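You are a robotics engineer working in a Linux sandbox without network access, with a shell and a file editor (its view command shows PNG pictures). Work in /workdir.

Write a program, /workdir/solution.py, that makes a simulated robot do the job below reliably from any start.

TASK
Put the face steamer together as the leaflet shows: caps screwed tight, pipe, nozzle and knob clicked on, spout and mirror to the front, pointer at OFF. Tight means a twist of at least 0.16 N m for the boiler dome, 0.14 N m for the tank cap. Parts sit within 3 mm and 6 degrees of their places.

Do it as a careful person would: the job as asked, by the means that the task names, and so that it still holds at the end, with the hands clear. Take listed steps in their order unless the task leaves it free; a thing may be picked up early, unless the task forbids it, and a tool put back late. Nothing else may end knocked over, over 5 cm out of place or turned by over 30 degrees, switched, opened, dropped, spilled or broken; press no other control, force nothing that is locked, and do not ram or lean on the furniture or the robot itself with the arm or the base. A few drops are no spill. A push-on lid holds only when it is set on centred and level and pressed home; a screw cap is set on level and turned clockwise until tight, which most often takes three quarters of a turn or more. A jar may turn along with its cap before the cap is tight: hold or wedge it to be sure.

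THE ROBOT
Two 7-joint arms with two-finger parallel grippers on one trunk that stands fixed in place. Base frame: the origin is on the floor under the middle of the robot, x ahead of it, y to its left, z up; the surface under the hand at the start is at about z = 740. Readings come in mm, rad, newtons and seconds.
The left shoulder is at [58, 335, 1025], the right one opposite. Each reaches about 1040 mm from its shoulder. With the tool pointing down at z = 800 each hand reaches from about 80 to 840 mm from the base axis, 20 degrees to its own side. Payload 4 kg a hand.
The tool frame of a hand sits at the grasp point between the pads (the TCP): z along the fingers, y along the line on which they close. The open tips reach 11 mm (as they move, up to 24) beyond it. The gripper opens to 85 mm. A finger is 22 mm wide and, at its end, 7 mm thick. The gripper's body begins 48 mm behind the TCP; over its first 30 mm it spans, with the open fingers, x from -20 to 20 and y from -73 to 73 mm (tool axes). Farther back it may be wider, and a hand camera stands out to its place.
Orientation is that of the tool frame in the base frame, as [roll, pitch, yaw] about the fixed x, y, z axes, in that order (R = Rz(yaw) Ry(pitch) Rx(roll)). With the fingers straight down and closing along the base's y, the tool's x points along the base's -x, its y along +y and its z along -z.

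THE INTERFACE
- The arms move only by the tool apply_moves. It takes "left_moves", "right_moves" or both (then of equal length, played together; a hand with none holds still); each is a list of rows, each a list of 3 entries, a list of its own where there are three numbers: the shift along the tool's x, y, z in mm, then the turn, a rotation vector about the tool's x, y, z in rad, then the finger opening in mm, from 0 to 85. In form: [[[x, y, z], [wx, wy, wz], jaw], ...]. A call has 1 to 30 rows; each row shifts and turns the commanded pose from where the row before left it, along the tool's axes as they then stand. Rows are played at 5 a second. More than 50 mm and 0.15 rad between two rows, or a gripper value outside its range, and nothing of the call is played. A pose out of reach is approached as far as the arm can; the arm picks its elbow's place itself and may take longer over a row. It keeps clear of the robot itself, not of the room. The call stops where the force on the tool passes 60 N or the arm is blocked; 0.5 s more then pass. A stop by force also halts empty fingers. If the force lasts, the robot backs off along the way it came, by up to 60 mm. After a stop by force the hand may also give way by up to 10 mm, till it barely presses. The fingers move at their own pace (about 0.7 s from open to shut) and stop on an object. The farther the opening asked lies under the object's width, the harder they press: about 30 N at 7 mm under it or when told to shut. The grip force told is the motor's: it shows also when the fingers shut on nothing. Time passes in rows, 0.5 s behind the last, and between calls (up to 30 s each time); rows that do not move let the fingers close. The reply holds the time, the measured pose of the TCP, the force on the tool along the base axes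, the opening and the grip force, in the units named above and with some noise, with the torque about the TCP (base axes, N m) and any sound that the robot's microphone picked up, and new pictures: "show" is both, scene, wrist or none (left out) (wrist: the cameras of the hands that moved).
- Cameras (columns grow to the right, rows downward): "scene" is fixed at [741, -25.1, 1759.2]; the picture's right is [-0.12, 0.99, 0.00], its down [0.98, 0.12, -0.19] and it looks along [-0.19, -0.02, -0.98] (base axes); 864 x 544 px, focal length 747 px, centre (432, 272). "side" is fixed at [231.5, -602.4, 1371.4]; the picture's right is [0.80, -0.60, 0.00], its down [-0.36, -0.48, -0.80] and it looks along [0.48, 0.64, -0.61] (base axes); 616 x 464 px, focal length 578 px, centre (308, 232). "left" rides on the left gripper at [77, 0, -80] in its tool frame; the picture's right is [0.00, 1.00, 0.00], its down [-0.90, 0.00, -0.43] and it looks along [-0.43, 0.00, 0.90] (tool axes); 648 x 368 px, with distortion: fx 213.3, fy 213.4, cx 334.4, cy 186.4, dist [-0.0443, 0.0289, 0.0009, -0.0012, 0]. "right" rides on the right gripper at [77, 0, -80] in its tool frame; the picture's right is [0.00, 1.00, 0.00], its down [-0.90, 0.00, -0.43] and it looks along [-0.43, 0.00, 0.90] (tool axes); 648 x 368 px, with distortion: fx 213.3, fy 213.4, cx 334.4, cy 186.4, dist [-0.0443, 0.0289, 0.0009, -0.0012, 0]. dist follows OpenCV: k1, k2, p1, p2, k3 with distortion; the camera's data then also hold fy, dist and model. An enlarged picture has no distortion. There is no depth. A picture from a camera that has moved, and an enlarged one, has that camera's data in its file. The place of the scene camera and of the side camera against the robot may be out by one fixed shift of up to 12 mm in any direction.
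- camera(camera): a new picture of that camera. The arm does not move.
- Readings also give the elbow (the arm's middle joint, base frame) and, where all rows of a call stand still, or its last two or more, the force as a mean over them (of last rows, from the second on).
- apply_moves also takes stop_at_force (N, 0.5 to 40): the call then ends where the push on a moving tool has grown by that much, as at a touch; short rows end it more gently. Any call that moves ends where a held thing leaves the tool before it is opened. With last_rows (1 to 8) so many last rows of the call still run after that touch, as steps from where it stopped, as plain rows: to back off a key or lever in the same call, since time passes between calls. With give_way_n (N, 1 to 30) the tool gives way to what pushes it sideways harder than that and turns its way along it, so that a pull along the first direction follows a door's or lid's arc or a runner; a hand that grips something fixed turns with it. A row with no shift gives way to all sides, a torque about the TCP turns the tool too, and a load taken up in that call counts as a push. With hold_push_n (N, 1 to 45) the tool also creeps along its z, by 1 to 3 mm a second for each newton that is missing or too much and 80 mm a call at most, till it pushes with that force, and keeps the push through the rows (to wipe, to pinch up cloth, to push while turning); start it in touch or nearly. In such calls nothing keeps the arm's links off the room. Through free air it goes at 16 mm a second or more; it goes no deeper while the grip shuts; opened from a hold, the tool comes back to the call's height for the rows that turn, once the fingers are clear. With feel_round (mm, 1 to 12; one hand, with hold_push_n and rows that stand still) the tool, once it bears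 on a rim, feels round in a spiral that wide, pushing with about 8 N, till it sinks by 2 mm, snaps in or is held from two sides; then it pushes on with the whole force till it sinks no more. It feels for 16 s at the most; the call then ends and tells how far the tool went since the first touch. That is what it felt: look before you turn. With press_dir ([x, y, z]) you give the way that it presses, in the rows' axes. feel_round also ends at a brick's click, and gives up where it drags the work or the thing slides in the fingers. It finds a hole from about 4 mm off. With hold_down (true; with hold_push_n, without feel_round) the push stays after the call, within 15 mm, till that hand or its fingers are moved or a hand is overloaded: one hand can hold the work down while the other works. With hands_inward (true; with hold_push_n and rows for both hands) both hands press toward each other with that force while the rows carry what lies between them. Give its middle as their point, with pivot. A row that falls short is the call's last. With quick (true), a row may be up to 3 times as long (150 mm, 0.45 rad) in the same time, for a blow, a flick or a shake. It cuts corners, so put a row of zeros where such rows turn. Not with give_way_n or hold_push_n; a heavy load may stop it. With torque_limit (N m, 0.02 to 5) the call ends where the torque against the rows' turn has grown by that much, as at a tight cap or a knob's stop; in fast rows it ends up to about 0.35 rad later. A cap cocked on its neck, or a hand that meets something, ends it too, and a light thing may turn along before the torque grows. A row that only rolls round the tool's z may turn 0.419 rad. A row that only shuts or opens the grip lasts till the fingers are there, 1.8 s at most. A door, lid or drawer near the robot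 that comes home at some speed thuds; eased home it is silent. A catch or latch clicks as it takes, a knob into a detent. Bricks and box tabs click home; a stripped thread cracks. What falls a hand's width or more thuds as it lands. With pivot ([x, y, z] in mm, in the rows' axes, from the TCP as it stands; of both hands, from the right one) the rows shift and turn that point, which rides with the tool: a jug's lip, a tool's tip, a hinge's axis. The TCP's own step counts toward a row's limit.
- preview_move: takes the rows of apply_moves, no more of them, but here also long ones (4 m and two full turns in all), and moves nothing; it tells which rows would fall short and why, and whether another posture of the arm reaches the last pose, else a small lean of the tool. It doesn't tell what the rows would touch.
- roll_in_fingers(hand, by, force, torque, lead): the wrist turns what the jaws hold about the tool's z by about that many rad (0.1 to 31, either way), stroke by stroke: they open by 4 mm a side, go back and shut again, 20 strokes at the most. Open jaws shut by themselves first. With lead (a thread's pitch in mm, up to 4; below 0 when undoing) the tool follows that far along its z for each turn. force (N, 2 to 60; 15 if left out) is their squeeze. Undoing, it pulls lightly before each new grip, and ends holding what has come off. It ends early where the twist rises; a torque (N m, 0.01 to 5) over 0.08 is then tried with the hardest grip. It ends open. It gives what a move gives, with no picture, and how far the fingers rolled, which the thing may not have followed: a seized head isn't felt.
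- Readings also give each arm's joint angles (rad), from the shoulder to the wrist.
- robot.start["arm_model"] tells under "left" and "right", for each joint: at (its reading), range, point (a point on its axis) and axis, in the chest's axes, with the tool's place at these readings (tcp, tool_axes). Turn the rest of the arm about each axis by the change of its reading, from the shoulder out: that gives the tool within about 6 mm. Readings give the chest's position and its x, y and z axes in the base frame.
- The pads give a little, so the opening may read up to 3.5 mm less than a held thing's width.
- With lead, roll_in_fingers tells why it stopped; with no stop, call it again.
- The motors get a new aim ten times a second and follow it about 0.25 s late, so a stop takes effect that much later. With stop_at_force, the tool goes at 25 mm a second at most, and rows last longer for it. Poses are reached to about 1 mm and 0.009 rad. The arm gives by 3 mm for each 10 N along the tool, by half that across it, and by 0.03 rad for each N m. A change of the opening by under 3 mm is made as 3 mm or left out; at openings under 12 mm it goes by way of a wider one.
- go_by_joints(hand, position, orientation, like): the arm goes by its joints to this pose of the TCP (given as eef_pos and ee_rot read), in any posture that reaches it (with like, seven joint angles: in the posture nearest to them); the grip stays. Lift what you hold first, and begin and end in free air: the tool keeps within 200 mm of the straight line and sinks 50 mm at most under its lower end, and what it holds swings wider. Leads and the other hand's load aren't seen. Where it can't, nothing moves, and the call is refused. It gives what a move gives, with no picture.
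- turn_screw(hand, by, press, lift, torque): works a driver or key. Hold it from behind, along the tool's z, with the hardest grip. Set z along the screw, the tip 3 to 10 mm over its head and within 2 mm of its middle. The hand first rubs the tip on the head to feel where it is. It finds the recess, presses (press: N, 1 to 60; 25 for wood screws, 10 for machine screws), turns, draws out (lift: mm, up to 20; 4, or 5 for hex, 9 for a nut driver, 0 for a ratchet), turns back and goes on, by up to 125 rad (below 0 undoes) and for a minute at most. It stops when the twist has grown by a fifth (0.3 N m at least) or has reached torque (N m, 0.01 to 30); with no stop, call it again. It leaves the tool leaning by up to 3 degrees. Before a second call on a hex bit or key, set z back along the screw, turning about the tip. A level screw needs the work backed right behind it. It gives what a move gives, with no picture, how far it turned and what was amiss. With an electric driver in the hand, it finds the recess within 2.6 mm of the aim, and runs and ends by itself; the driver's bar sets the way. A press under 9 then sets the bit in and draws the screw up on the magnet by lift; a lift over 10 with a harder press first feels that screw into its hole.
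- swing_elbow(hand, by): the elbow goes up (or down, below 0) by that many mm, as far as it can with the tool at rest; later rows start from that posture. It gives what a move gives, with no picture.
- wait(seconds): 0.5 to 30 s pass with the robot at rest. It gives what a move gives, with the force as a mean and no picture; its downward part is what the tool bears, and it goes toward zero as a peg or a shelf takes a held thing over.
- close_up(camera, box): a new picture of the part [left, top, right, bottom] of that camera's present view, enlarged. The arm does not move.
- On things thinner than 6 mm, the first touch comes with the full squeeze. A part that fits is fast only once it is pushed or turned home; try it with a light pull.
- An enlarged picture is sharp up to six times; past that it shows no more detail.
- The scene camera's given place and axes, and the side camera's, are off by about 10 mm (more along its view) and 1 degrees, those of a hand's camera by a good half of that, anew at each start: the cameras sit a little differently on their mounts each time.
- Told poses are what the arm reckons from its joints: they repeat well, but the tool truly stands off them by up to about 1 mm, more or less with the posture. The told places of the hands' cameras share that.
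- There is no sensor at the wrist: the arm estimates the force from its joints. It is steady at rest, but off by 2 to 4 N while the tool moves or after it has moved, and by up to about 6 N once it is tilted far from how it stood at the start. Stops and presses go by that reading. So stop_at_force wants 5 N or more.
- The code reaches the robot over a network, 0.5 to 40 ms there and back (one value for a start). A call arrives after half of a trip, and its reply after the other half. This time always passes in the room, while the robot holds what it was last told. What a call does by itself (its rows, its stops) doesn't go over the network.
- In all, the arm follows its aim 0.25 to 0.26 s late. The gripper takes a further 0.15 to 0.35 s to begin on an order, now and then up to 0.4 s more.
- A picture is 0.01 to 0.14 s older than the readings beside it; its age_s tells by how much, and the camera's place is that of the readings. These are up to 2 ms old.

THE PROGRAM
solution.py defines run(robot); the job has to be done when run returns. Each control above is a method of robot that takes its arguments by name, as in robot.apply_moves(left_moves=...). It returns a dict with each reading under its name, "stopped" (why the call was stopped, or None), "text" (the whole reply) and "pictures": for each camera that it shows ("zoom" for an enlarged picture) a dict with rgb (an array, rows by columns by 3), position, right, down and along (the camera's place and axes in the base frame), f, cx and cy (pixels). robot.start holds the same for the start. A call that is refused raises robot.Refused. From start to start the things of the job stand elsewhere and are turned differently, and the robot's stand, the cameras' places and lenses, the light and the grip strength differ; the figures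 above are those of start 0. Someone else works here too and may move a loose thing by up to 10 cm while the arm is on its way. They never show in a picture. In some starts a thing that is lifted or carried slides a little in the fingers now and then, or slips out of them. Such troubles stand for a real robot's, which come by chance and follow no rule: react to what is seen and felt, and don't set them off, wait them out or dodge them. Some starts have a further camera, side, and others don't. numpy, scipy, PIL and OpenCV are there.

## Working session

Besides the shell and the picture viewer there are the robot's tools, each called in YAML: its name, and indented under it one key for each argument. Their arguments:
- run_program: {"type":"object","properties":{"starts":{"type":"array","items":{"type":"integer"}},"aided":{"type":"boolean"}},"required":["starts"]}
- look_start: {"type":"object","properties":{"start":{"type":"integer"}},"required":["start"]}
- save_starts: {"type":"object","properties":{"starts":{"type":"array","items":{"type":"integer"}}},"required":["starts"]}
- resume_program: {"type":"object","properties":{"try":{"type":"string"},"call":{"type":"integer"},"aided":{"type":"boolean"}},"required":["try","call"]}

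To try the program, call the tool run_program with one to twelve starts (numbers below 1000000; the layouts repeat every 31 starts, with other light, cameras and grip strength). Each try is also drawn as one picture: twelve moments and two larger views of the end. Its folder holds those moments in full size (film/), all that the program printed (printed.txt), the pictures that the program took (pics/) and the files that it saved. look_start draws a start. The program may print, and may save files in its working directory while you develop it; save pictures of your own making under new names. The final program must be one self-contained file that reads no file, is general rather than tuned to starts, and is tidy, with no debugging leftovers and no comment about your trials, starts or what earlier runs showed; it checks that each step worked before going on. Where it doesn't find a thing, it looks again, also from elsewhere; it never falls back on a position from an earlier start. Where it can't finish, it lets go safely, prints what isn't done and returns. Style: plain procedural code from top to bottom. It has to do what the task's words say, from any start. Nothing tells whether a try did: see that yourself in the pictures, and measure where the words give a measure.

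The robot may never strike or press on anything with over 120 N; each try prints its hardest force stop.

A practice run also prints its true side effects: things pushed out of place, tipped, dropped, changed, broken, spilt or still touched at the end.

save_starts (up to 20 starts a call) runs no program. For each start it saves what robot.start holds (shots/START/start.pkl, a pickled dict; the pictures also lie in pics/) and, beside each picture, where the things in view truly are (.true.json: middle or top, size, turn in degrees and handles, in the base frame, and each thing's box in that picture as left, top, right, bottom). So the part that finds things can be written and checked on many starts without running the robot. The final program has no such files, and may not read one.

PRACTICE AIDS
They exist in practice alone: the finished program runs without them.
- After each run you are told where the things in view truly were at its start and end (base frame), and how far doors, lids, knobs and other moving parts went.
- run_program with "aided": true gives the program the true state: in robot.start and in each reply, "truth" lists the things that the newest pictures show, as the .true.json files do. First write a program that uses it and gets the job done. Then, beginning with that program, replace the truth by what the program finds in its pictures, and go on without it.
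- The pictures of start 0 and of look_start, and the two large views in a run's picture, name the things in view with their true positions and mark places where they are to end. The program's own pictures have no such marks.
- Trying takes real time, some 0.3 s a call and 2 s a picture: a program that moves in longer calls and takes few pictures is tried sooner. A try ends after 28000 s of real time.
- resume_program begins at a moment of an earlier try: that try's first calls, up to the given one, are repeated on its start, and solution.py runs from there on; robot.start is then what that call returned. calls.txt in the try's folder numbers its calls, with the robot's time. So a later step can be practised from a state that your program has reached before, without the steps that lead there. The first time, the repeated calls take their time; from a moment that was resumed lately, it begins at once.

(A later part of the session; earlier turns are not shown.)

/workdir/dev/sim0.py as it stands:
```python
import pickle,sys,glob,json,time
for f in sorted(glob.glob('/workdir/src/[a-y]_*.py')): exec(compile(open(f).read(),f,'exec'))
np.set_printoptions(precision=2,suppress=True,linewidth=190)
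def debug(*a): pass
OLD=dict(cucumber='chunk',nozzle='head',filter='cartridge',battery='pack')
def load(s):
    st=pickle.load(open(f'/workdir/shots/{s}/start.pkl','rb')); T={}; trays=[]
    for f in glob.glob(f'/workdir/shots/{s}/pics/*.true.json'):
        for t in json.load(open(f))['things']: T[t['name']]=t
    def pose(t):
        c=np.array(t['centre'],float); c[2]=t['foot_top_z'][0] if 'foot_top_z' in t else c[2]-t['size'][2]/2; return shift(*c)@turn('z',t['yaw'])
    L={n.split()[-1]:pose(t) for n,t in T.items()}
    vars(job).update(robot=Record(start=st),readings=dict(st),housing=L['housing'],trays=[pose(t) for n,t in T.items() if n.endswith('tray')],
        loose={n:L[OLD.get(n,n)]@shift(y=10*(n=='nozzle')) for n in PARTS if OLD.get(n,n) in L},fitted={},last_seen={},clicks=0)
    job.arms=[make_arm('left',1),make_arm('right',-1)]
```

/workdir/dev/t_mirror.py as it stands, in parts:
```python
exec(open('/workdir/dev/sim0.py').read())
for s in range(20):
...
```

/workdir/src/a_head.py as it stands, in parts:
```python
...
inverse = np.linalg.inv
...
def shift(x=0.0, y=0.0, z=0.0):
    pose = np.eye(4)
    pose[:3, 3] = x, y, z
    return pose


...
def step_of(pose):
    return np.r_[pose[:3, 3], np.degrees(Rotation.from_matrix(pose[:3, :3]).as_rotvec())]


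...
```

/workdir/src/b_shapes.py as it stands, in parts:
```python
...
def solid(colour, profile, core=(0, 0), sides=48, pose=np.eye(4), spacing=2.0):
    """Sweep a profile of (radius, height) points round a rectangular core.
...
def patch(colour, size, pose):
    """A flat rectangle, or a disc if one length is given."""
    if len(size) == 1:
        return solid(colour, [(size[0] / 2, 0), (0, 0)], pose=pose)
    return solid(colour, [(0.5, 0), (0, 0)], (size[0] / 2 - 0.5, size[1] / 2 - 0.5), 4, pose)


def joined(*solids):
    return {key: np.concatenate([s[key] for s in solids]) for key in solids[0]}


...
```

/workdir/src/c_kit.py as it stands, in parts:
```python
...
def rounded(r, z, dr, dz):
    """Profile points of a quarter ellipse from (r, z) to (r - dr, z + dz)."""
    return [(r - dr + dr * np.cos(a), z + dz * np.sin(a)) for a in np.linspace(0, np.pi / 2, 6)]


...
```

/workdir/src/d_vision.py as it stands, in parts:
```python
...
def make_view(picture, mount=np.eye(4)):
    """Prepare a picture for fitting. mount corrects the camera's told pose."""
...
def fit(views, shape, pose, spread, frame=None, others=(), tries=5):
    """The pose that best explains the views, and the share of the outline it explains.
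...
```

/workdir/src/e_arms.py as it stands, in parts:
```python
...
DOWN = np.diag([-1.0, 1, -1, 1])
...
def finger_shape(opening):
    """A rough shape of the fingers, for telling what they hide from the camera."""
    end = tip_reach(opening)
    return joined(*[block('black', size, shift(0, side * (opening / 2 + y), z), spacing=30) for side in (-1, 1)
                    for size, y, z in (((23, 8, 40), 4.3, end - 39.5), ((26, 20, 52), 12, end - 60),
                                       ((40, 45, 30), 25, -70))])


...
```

View /tmp/v.png

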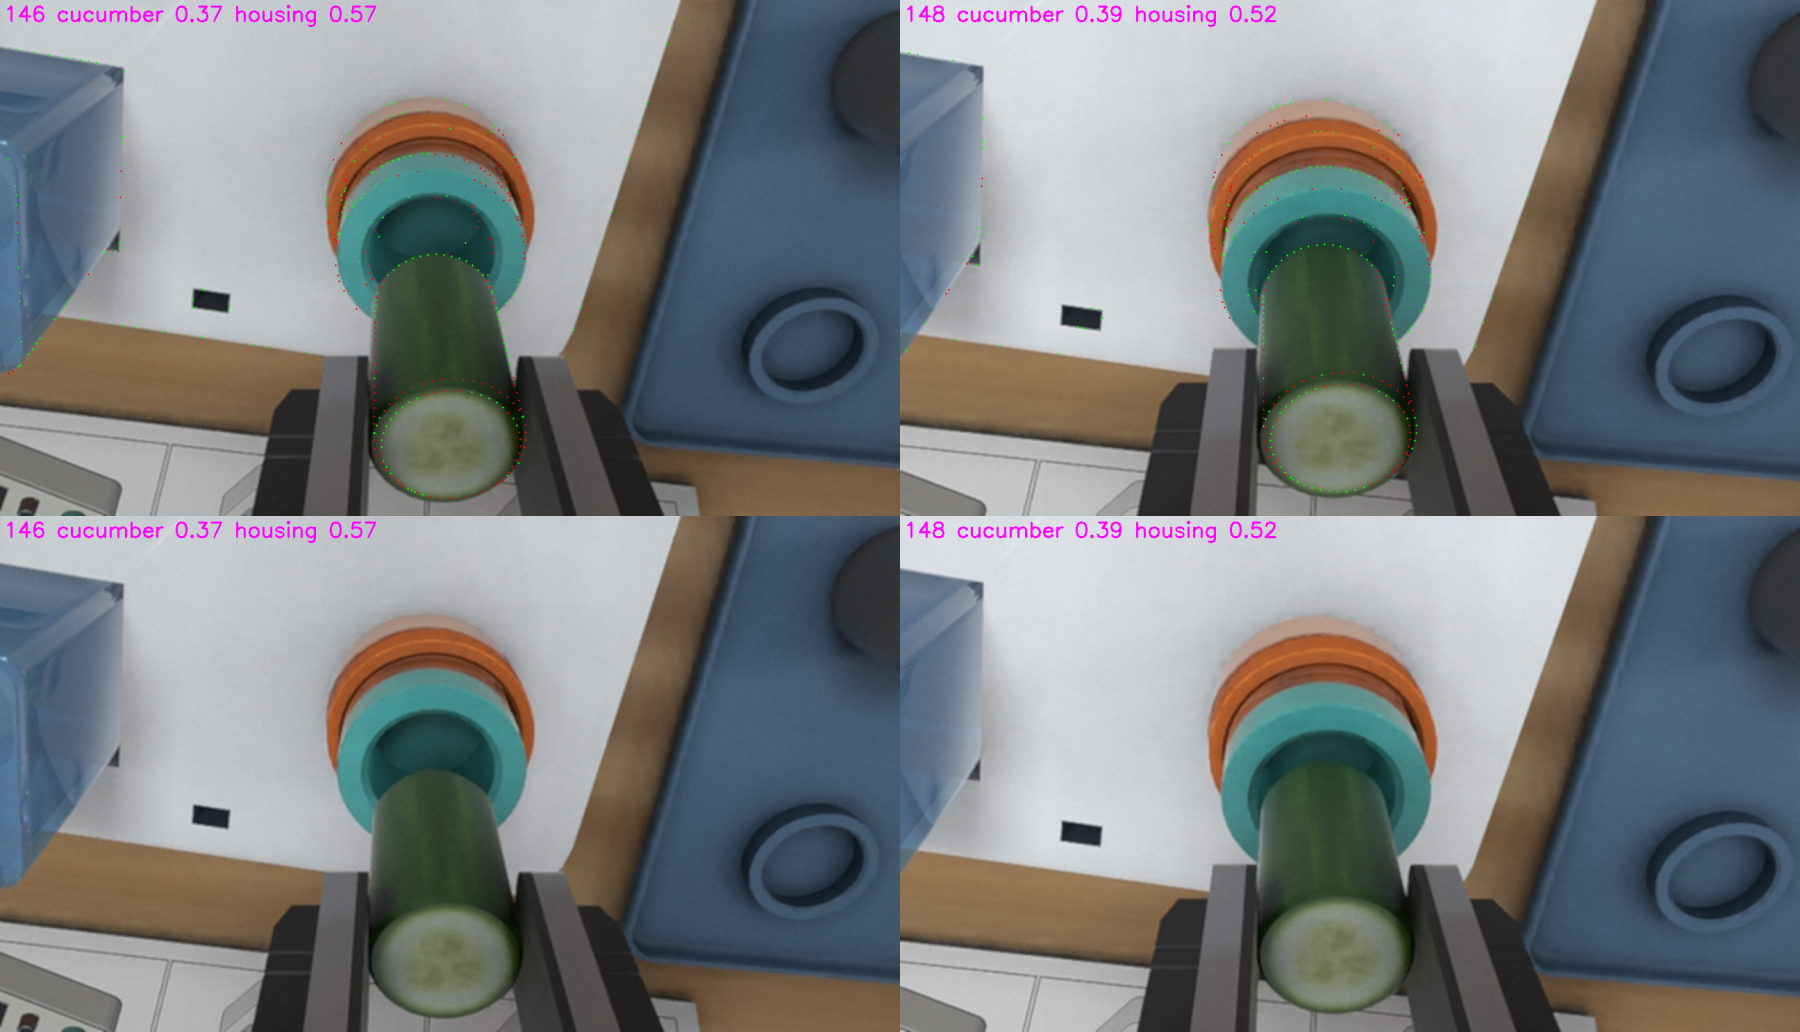

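```bash
cd /workdir; sed -i "s/for t in json.load(open(f))\['things'\]: T\[t\['name'\]\]=t/for t in json.load(open(f))['things']:\n            if 'size' in t: T[t['name']]=t/" dev/sim0.py; cat >> dev/sim0.py <<'E'
def logview(v):
    pic=dict(v['pic']); pic['rgb']=cv2.imdecode(v['png'],1)
    view=make_view(pic,v['mount']); view.blockers=[(finger_shape(v['w']),v['tool'])]; view.rgb=pic['rgb']; view.log=dict(fits=[])
    vars(job).update(housing=v['housing'],loose=dict(v['loose']),fitted=dict(v['fitted']),trays=v['trays'])
    return view
def logs(*dirs):
    for d in dirs:
        for v in pickle.load(open(d+'/log.pkl','rb'))['views']: v['run']=d; yield v
def debug_fit(*a): pass
def truth_error(*a): return ''
E
cat > dev/t_cuc.py <<'E'
exec(open('/workdir/dev/sim0.py').read())
V=[v for v in logs('runs/010_start0','runs/011_start0') if v['held']=='cucumber']
for r,ch,d in ((11.6,1.3,21),(12,1,22),(12,0,22),(12,0,22.6),(12.1,0,22),(11.9,0,21.5)):
    sh=joined(solid('green',[(0,0),(r,0),(r,40-ch)]+([(d/2,40)] if ch else [(0,40)])),patch('pale',[d],shift(z=40.05)))
    print(r,ch,d)
    for v in V:
        view=logview(v); pose=v['tool']@inverse(v['grasp']); fr=v['tool']@DOWN
        a,qa=fit([view],sh,pose,[.3,.3,.15,.4,1,.5],fr,tries=0); b,qb=fit([view],sh,pose,[3,.3,5,.4,4,.5],fr,tries=6)
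        print('   %.2f %.2f'%(qa,qb),step_of(inverse(fr)@a@inverse(pose)@fr),step_of(inverse(fr)@b@inverse(pose)@fr))
E
export OMP_NUM_THREADS=1 OPENBLAS_NUM_THREADS=1; python3 dev/t_cuc.py; grep -n "held\|aim" runs/011_start1/printed.txt | cut -c1-160
```

```text
11.6 1.3 21
   0.29 0.42 [ 0.26  0.18  0.07 -0.49  0.1  -0.  ] [ 3.41 -0.26 -4.06 -0.26 -4.03 -0.02]
   0.35 0.48 [ 0.46  0.17  0.06 -0.12  0.59  0.02] [ 1.96 -0.03 -1.51 -0.07  1.18 -0.  ]
   0.35 0.46 [ 0.26  0.31  0.05 -0.64  0.2   0.03] [-0.25 -0.58  1.7  -0.06  0.67  0.01]
   0.33 0.41 [ 0.22  0.26  0.   -0.05 -0.04  0.02] [ 3.2  -0.41 -2.65 -0.09  1.9   0.  ]
12 1 22
   0.43 0.50 [ 0.14 -0.63  0.04 -0.18 -0.39 -0.01] [ 2.84 -0.41 -1.68 -0.33  1.83 -0.  ]
   0.31 0.48 [-0.08 -0.26 -0.01  0.06 -0.48 -0.03] [ 3.35 -0.43 -2.86 -0.08  1.36 -0.05]
   0.49 0.50 [ 0.26 -0.41  0.08 -0.11 -0.41 -0.02] [ 2.71 -0.41 -1.37 -0.    1.77  0.  ]
   0.44 0.45 [ 0.27 -0.35  0.13  0.2  -0.83 -0.02] [-0.14 -0.4   0.65  0.23 -0.74 -0.02]
12 0 22
   0.26 0.40 [-0.01 -0.36  0.02 -0.32 -0.51 -0.02] [ 4.99 -0.2  -4.43 -0.34  2.85  0.  ]
   0.41 0.43 [-0.12 -0.16 -0.05  0.08 -0.65 -0.02] [ 3.14  0.31 -2.34 -0.04  1.62  0.04]
   0.36 0.43 [ 0.23 -0.31  0.05 -0.17 -0.41  0.01] [ 4.72 -0.21 -4.02 -0.03  2.67  0.01]
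   0.27 0.38 [ 0.06 -0.31 -0.01  0.18 -0.7  -0.01] [ 5.13 -0.33 -4.45  0.01  2.7  -0.  ]
12 0 22.6
   0.33 0.40 [-0.16 -0.28 -0.04 -0.41 -0.59 -0.02] [ 4.61 -0.27 -3.57 -0.33  2.91  0.  ]
   0.40 0.47 [ 0.15 -0.07  0.01  0.02 -0.44 -0.  ] [ 2.08  0.03 -0.7   0.06  1.31  0.  ]
   0.40 0.41 [ 0.01 -0.28 -0.04 -0.24 -0.63  0.01] [ 1.7  -0.33 -1.42 -0.05  0.55  0.  ]
   0.36 0.34 [ 0.11 -0.23  0.03  0.09 -0.72  0.  ] [ 0.87 -0.26 -0.58  0.19 -0.22 -0.01]
12.1 0 22
   0.24 0.42 [-0.02 -0.31  0.01 -0.32 -0.66 -0.01] [ 5.4  -0.12 -5.   -0.37  2.88  0.  ]
   0.40 0.44 [-0.17 -0.18 -0.08 -0.03 -0.68 -0.03] [ 3.41  0.12 -2.63  0.14  1.6   0.01]
   0.32 0.43 [ 0.21 -0.25  0.03 -0.17 -0.57  0.01] [ 2.2  -0.29 -2.7  -0.02  0.25  0.01]
   0.24 0.36 [ 0.02 -0.2  -0.01  0.19 -0.86 -0.  ] [ 1.72 -0.25 -2.27  0.2  -0.34 -0.01]
11.9 0 21.5
   0.22 0.42 [ 0.11  0.26  0.02 -0.61 -0.06 -0.01] [ 0.59 -0.54 -1.64 -0.32 -0.7  -0.01]
   0.37 0.43 [-0.19 -0.04 -0.05  0.06 -0.64  0.  ] [ 2.37  0.21 -1.67 -0.    1.25  0.02]
   0.28 0.44 [ 0.25  0.04  0.06 -0.46 -0.22  0.02] [ 4.09 -0.25 -3.46 -0.03  2.38  0.01]
   0.31 0.39 [-0.14 -0.36 -0.08  0.14 -0.33 -0.01] [ 4.05 -0.33 -3.4   0.02  2.12  0.  ]
40:[40 104]   held 0.46/0.55 [-0.1   0.63 -0.04  0.57  0.94  0.  ] [-0.69  0.94  0.2   0.18  0.16  0.  ] w 41.60
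43:[42 106]   held 0.62/0.63 [-0.07  0.37  0.02 -0.03 -0.01 -0.  ] [-0.14  0.36  0.1  -0.02 -0.04 -0.  ] w 41.60
46:[43 107]   aim [ 0.16 -0.25 42.4  -0.01 -0.09  0.08]
56:[58 137]   held 0.18/0.23 [-0.11  0.11 -0.06 -0.21 -1.1  -0.06] [ 1.52  0.23 -3.73 -0.07  3.86  0.02] w 52.00
59:[60 138]   held 0.19/0.21 [ 0.02  0.17 -0.06 -0.09 -0.77 -0.17] [ 0.46  0.18 -0.51 -0.21 -0.57 -0.16] w 52.00
62:[62 140]   held 0.19/0.25 [-0.03  0.04 -0.05 -0.16 -0.97 -0.12] [-0.08  0.08 -9.4  -0.38 -5.3   0.06] w 52.00
65:[64 141]   held 0.17/0.24 [-0.06  0.14 -0.03 -0.18 -0.81 -0.09] [-0.21  0.05 -9.35 -0.37 -5.4   0.15] w 52.00
68:[66 142]   held 0.22/0.22 [ 0.06  0.09 -0.05  0.07 -0.21 -0.13] [ 0.28  0.08 -0.29  0.02 -0.07 -0.11] w 52.00
73:[69 148]   held 0.22/0.54 [ 0.14  0.3   0.02 -0.19  0.12 -0.19] [ 0.15  0.54 -4.98  0.16  1.66 -0.21] w 52.00
```

```bash
cd /workdir; cat > dev/t_cuc.py <<'E'
exec(open('/workdir/dev/sim0.py').read())
import itertools
V=[v for v in logs('runs/010_start0','runs/011_start0') if v['held']=='cucumber']
VV=[logview(v) for v in V]
def mk(r,t,b,d,h=40):
    return joined(solid('green',[(0,0)]+[(x,-z) for x,z in rounded(r,-b,b,b)][::-1]+rounded(r,h-t,t,t)+[(0,h)]),patch('pale',[d],shift(z=h+.05)))
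res=[]
for p in itertools.product((11.8,12,12.2),(.5,1,1.6),(.1,1,2),(21,21.6,22.2)):
    sh=mk(*p); q=[]
    for v,view in zip(V,VV):
        pose=v['tool']@inverse(v['grasp']); fr=v['tool']@DOWN
        q.append(fit([view],sh,pose,[.5,.5,.3,.4,1,.5],fr,tries=0)[1])
    res.append((np.mean(q),p,np.round(q,2)))
res.sort(key=lambda r:-r[0])
for r in res[:12]: print(r)
for _,p,_ in res[:4]:
    sh=mk(*p); print(p)
    for v,view in zip(V,VV):
        pose=v['tool']@inverse(v['grasp']); fr=v['tool']@DOWN
        a,qa=fit([view],sh,pose,[.3,.3,.15,.4,1,.5],fr,tries=0); b,qb=fit([view],sh,pose,[3,.3,5,.4,4,.5],fr,tries=6)
        print('   %.2f %.2f'%(qa,qb),step_of(inverse(fr)@a@inverse(pose)@fr),step_of(inverse(fr)@b@inverse(pose)@fr))
E
export OMP_NUM_THREADS=1 OPENBLAS_NUM_THREADS=1; python3 dev/t_cuc.py
```

```text
(np.float64(0.5047955860833653), (11.8, 1, 0.1, 22.2), array([0.56, 0.35, 0.63, 0.49]))
(np.float64(0.4991466996603712), (11.8, 1, 1, 22.2), array([0.52, 0.37, 0.62, 0.48]))
(np.float64(0.49373232912597553), (12, 1.6, 0.1, 22.2), array([0.48, 0.35, 0.62, 0.52]))
(np.float64(0.48436335233486705), (12, 1.6, 1, 22.2), array([0.47, 0.38, 0.59, 0.5 ]))
(np.float64(0.4834684586830866), (11.8, 1, 2, 22.2), array([0.49, 0.4 , 0.58, 0.46]))
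(np.float64(0.4699247840229226), (11.8, 1.6, 0.1, 22.2), array([0.49, 0.4 , 0.56, 0.43]))
(np.float64(0.4646165793553646), (12, 1, 0.1, 22.2), array([0.45, 0.44, 0.52, 0.45]))
(np.float64(0.46285451671432526), (11.8, 1.6, 1, 22.2), array([0.47, 0.42, 0.55, 0.41]))
(np.float64(0.4608543041168213), (12.2, 1.6, 0.1, 22.2), array([0.42, 0.45, 0.51, 0.46]))
(np.float64(0.45469164788353567), (12, 1.6, 2, 22.2), array([0.43, 0.41, 0.52, 0.46]))
(np.float64(0.4546062692824915), (11.8, 0.5, 0.1, 22.2), array([0.48, 0.42, 0.5 , 0.41]))
(np.float64(0.45406545235617146), (12, 1, 1, 22.2), array([0.45, 0.4 , 0.51, 0.45]))
(11.8, 1, 0.1, 22.2)
   0.53 0.54 [ 0.14 -0.54  0.03 -0.37 -0.08 -0.01] [ 2.78 -0.33 -1.55 -0.41  2.25 -0.  ]
   0.35 0.49 [ 0.04 -0.11  0.02  0.19 -0.24 -0.01] [-1.24 -0.14  1.77  0.1  -0.78 -0.  ]
   0.59 0.60 [ 0.27 -0.49  0.1  -0.04  0.    0.01] [ 0.2  -0.49  0.28 -0.05  0.13  0.01]
   0.47 0.51 [ 0.33 -0.35  0.12  0.22 -0.37 -0.01] [ 0.12 -0.38  0.31 -0.   -0.64 -0.  ]
(11.8, 1, 1, 22.2)
   0.49 0.54 [ 0.21 -0.56  0.08 -0.34  0.33 -0.01] [ 2.46 -0.44 -1.1  -0.4   2.59 -0.  ]
   0.37 0.45 [ 0.   -0.14 -0.04  0.15  0.2  -0.01] [ 2.51  0.12 -1.85 -0.02 -0.75  0.02]
   0.57 0.63 [ 0.34 -0.47  0.15 -0.1   0.42  0.01] [ 0.07 -0.49  0.57 -0.11  0.56  0.01]
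   0.43 0.52 [ 0.39 -0.33  0.16  0.17 -0.02 -0.01] [ 0.08 -0.38  0.38 -0.06 -0.56 -0.  ]
(12, 1.6, 0.1, 22.2)
   0.47 0.50 [ 0.09 -0.53  0.01 -0.29 -0.36 -0.01] [ 3.12 -0.34 -1.98 -0.39  1.96  0.01]
   0.34 0.43 [ 0.07 -0.15  0.06  0.09 -0.54 -0.02] [ 4.09 -0.26 -3.6   0.02  1.89 -0.04]
   0.59 0.59 [ 0.25 -0.48  0.05 -0.05 -0.33 -0.01] [ 0.49 -0.44 -0.05 -0.09 -0.09 -0.01]
   0.50 0.50 [ 0.33 -0.34  0.1   0.18 -0.59 -0.02] [ 0.24 -0.34  0.32  0.18 -0.42 -0.01]
(12, 1.6, 1, 22.2)
   0.45 0.46 [ 0.17 -0.53  0.05 -0.28  0.07 -0.01] [ 0.52 -0.53 -0.03 -0.29  0.52 -0.01]
   0.38 0.48 [ 0.04 -0.18  0.01 -0.   -0.1  -0.03] [ 3.7  -0.35 -3.05 -0.13  2.11 -0.04]
   0.56 0.58 [ 0.32 -0.46  0.1  -0.11  0.05 -0.02] [ 0.29 -0.45  0.27 -0.16  0.26 -0.02]
   0.47 0.49 [ 0.38 -0.33  0.13  0.15 -0.31 -0.02] [ 0.16 -0.35  0.56  0.18 -0.01 -0.01]
```

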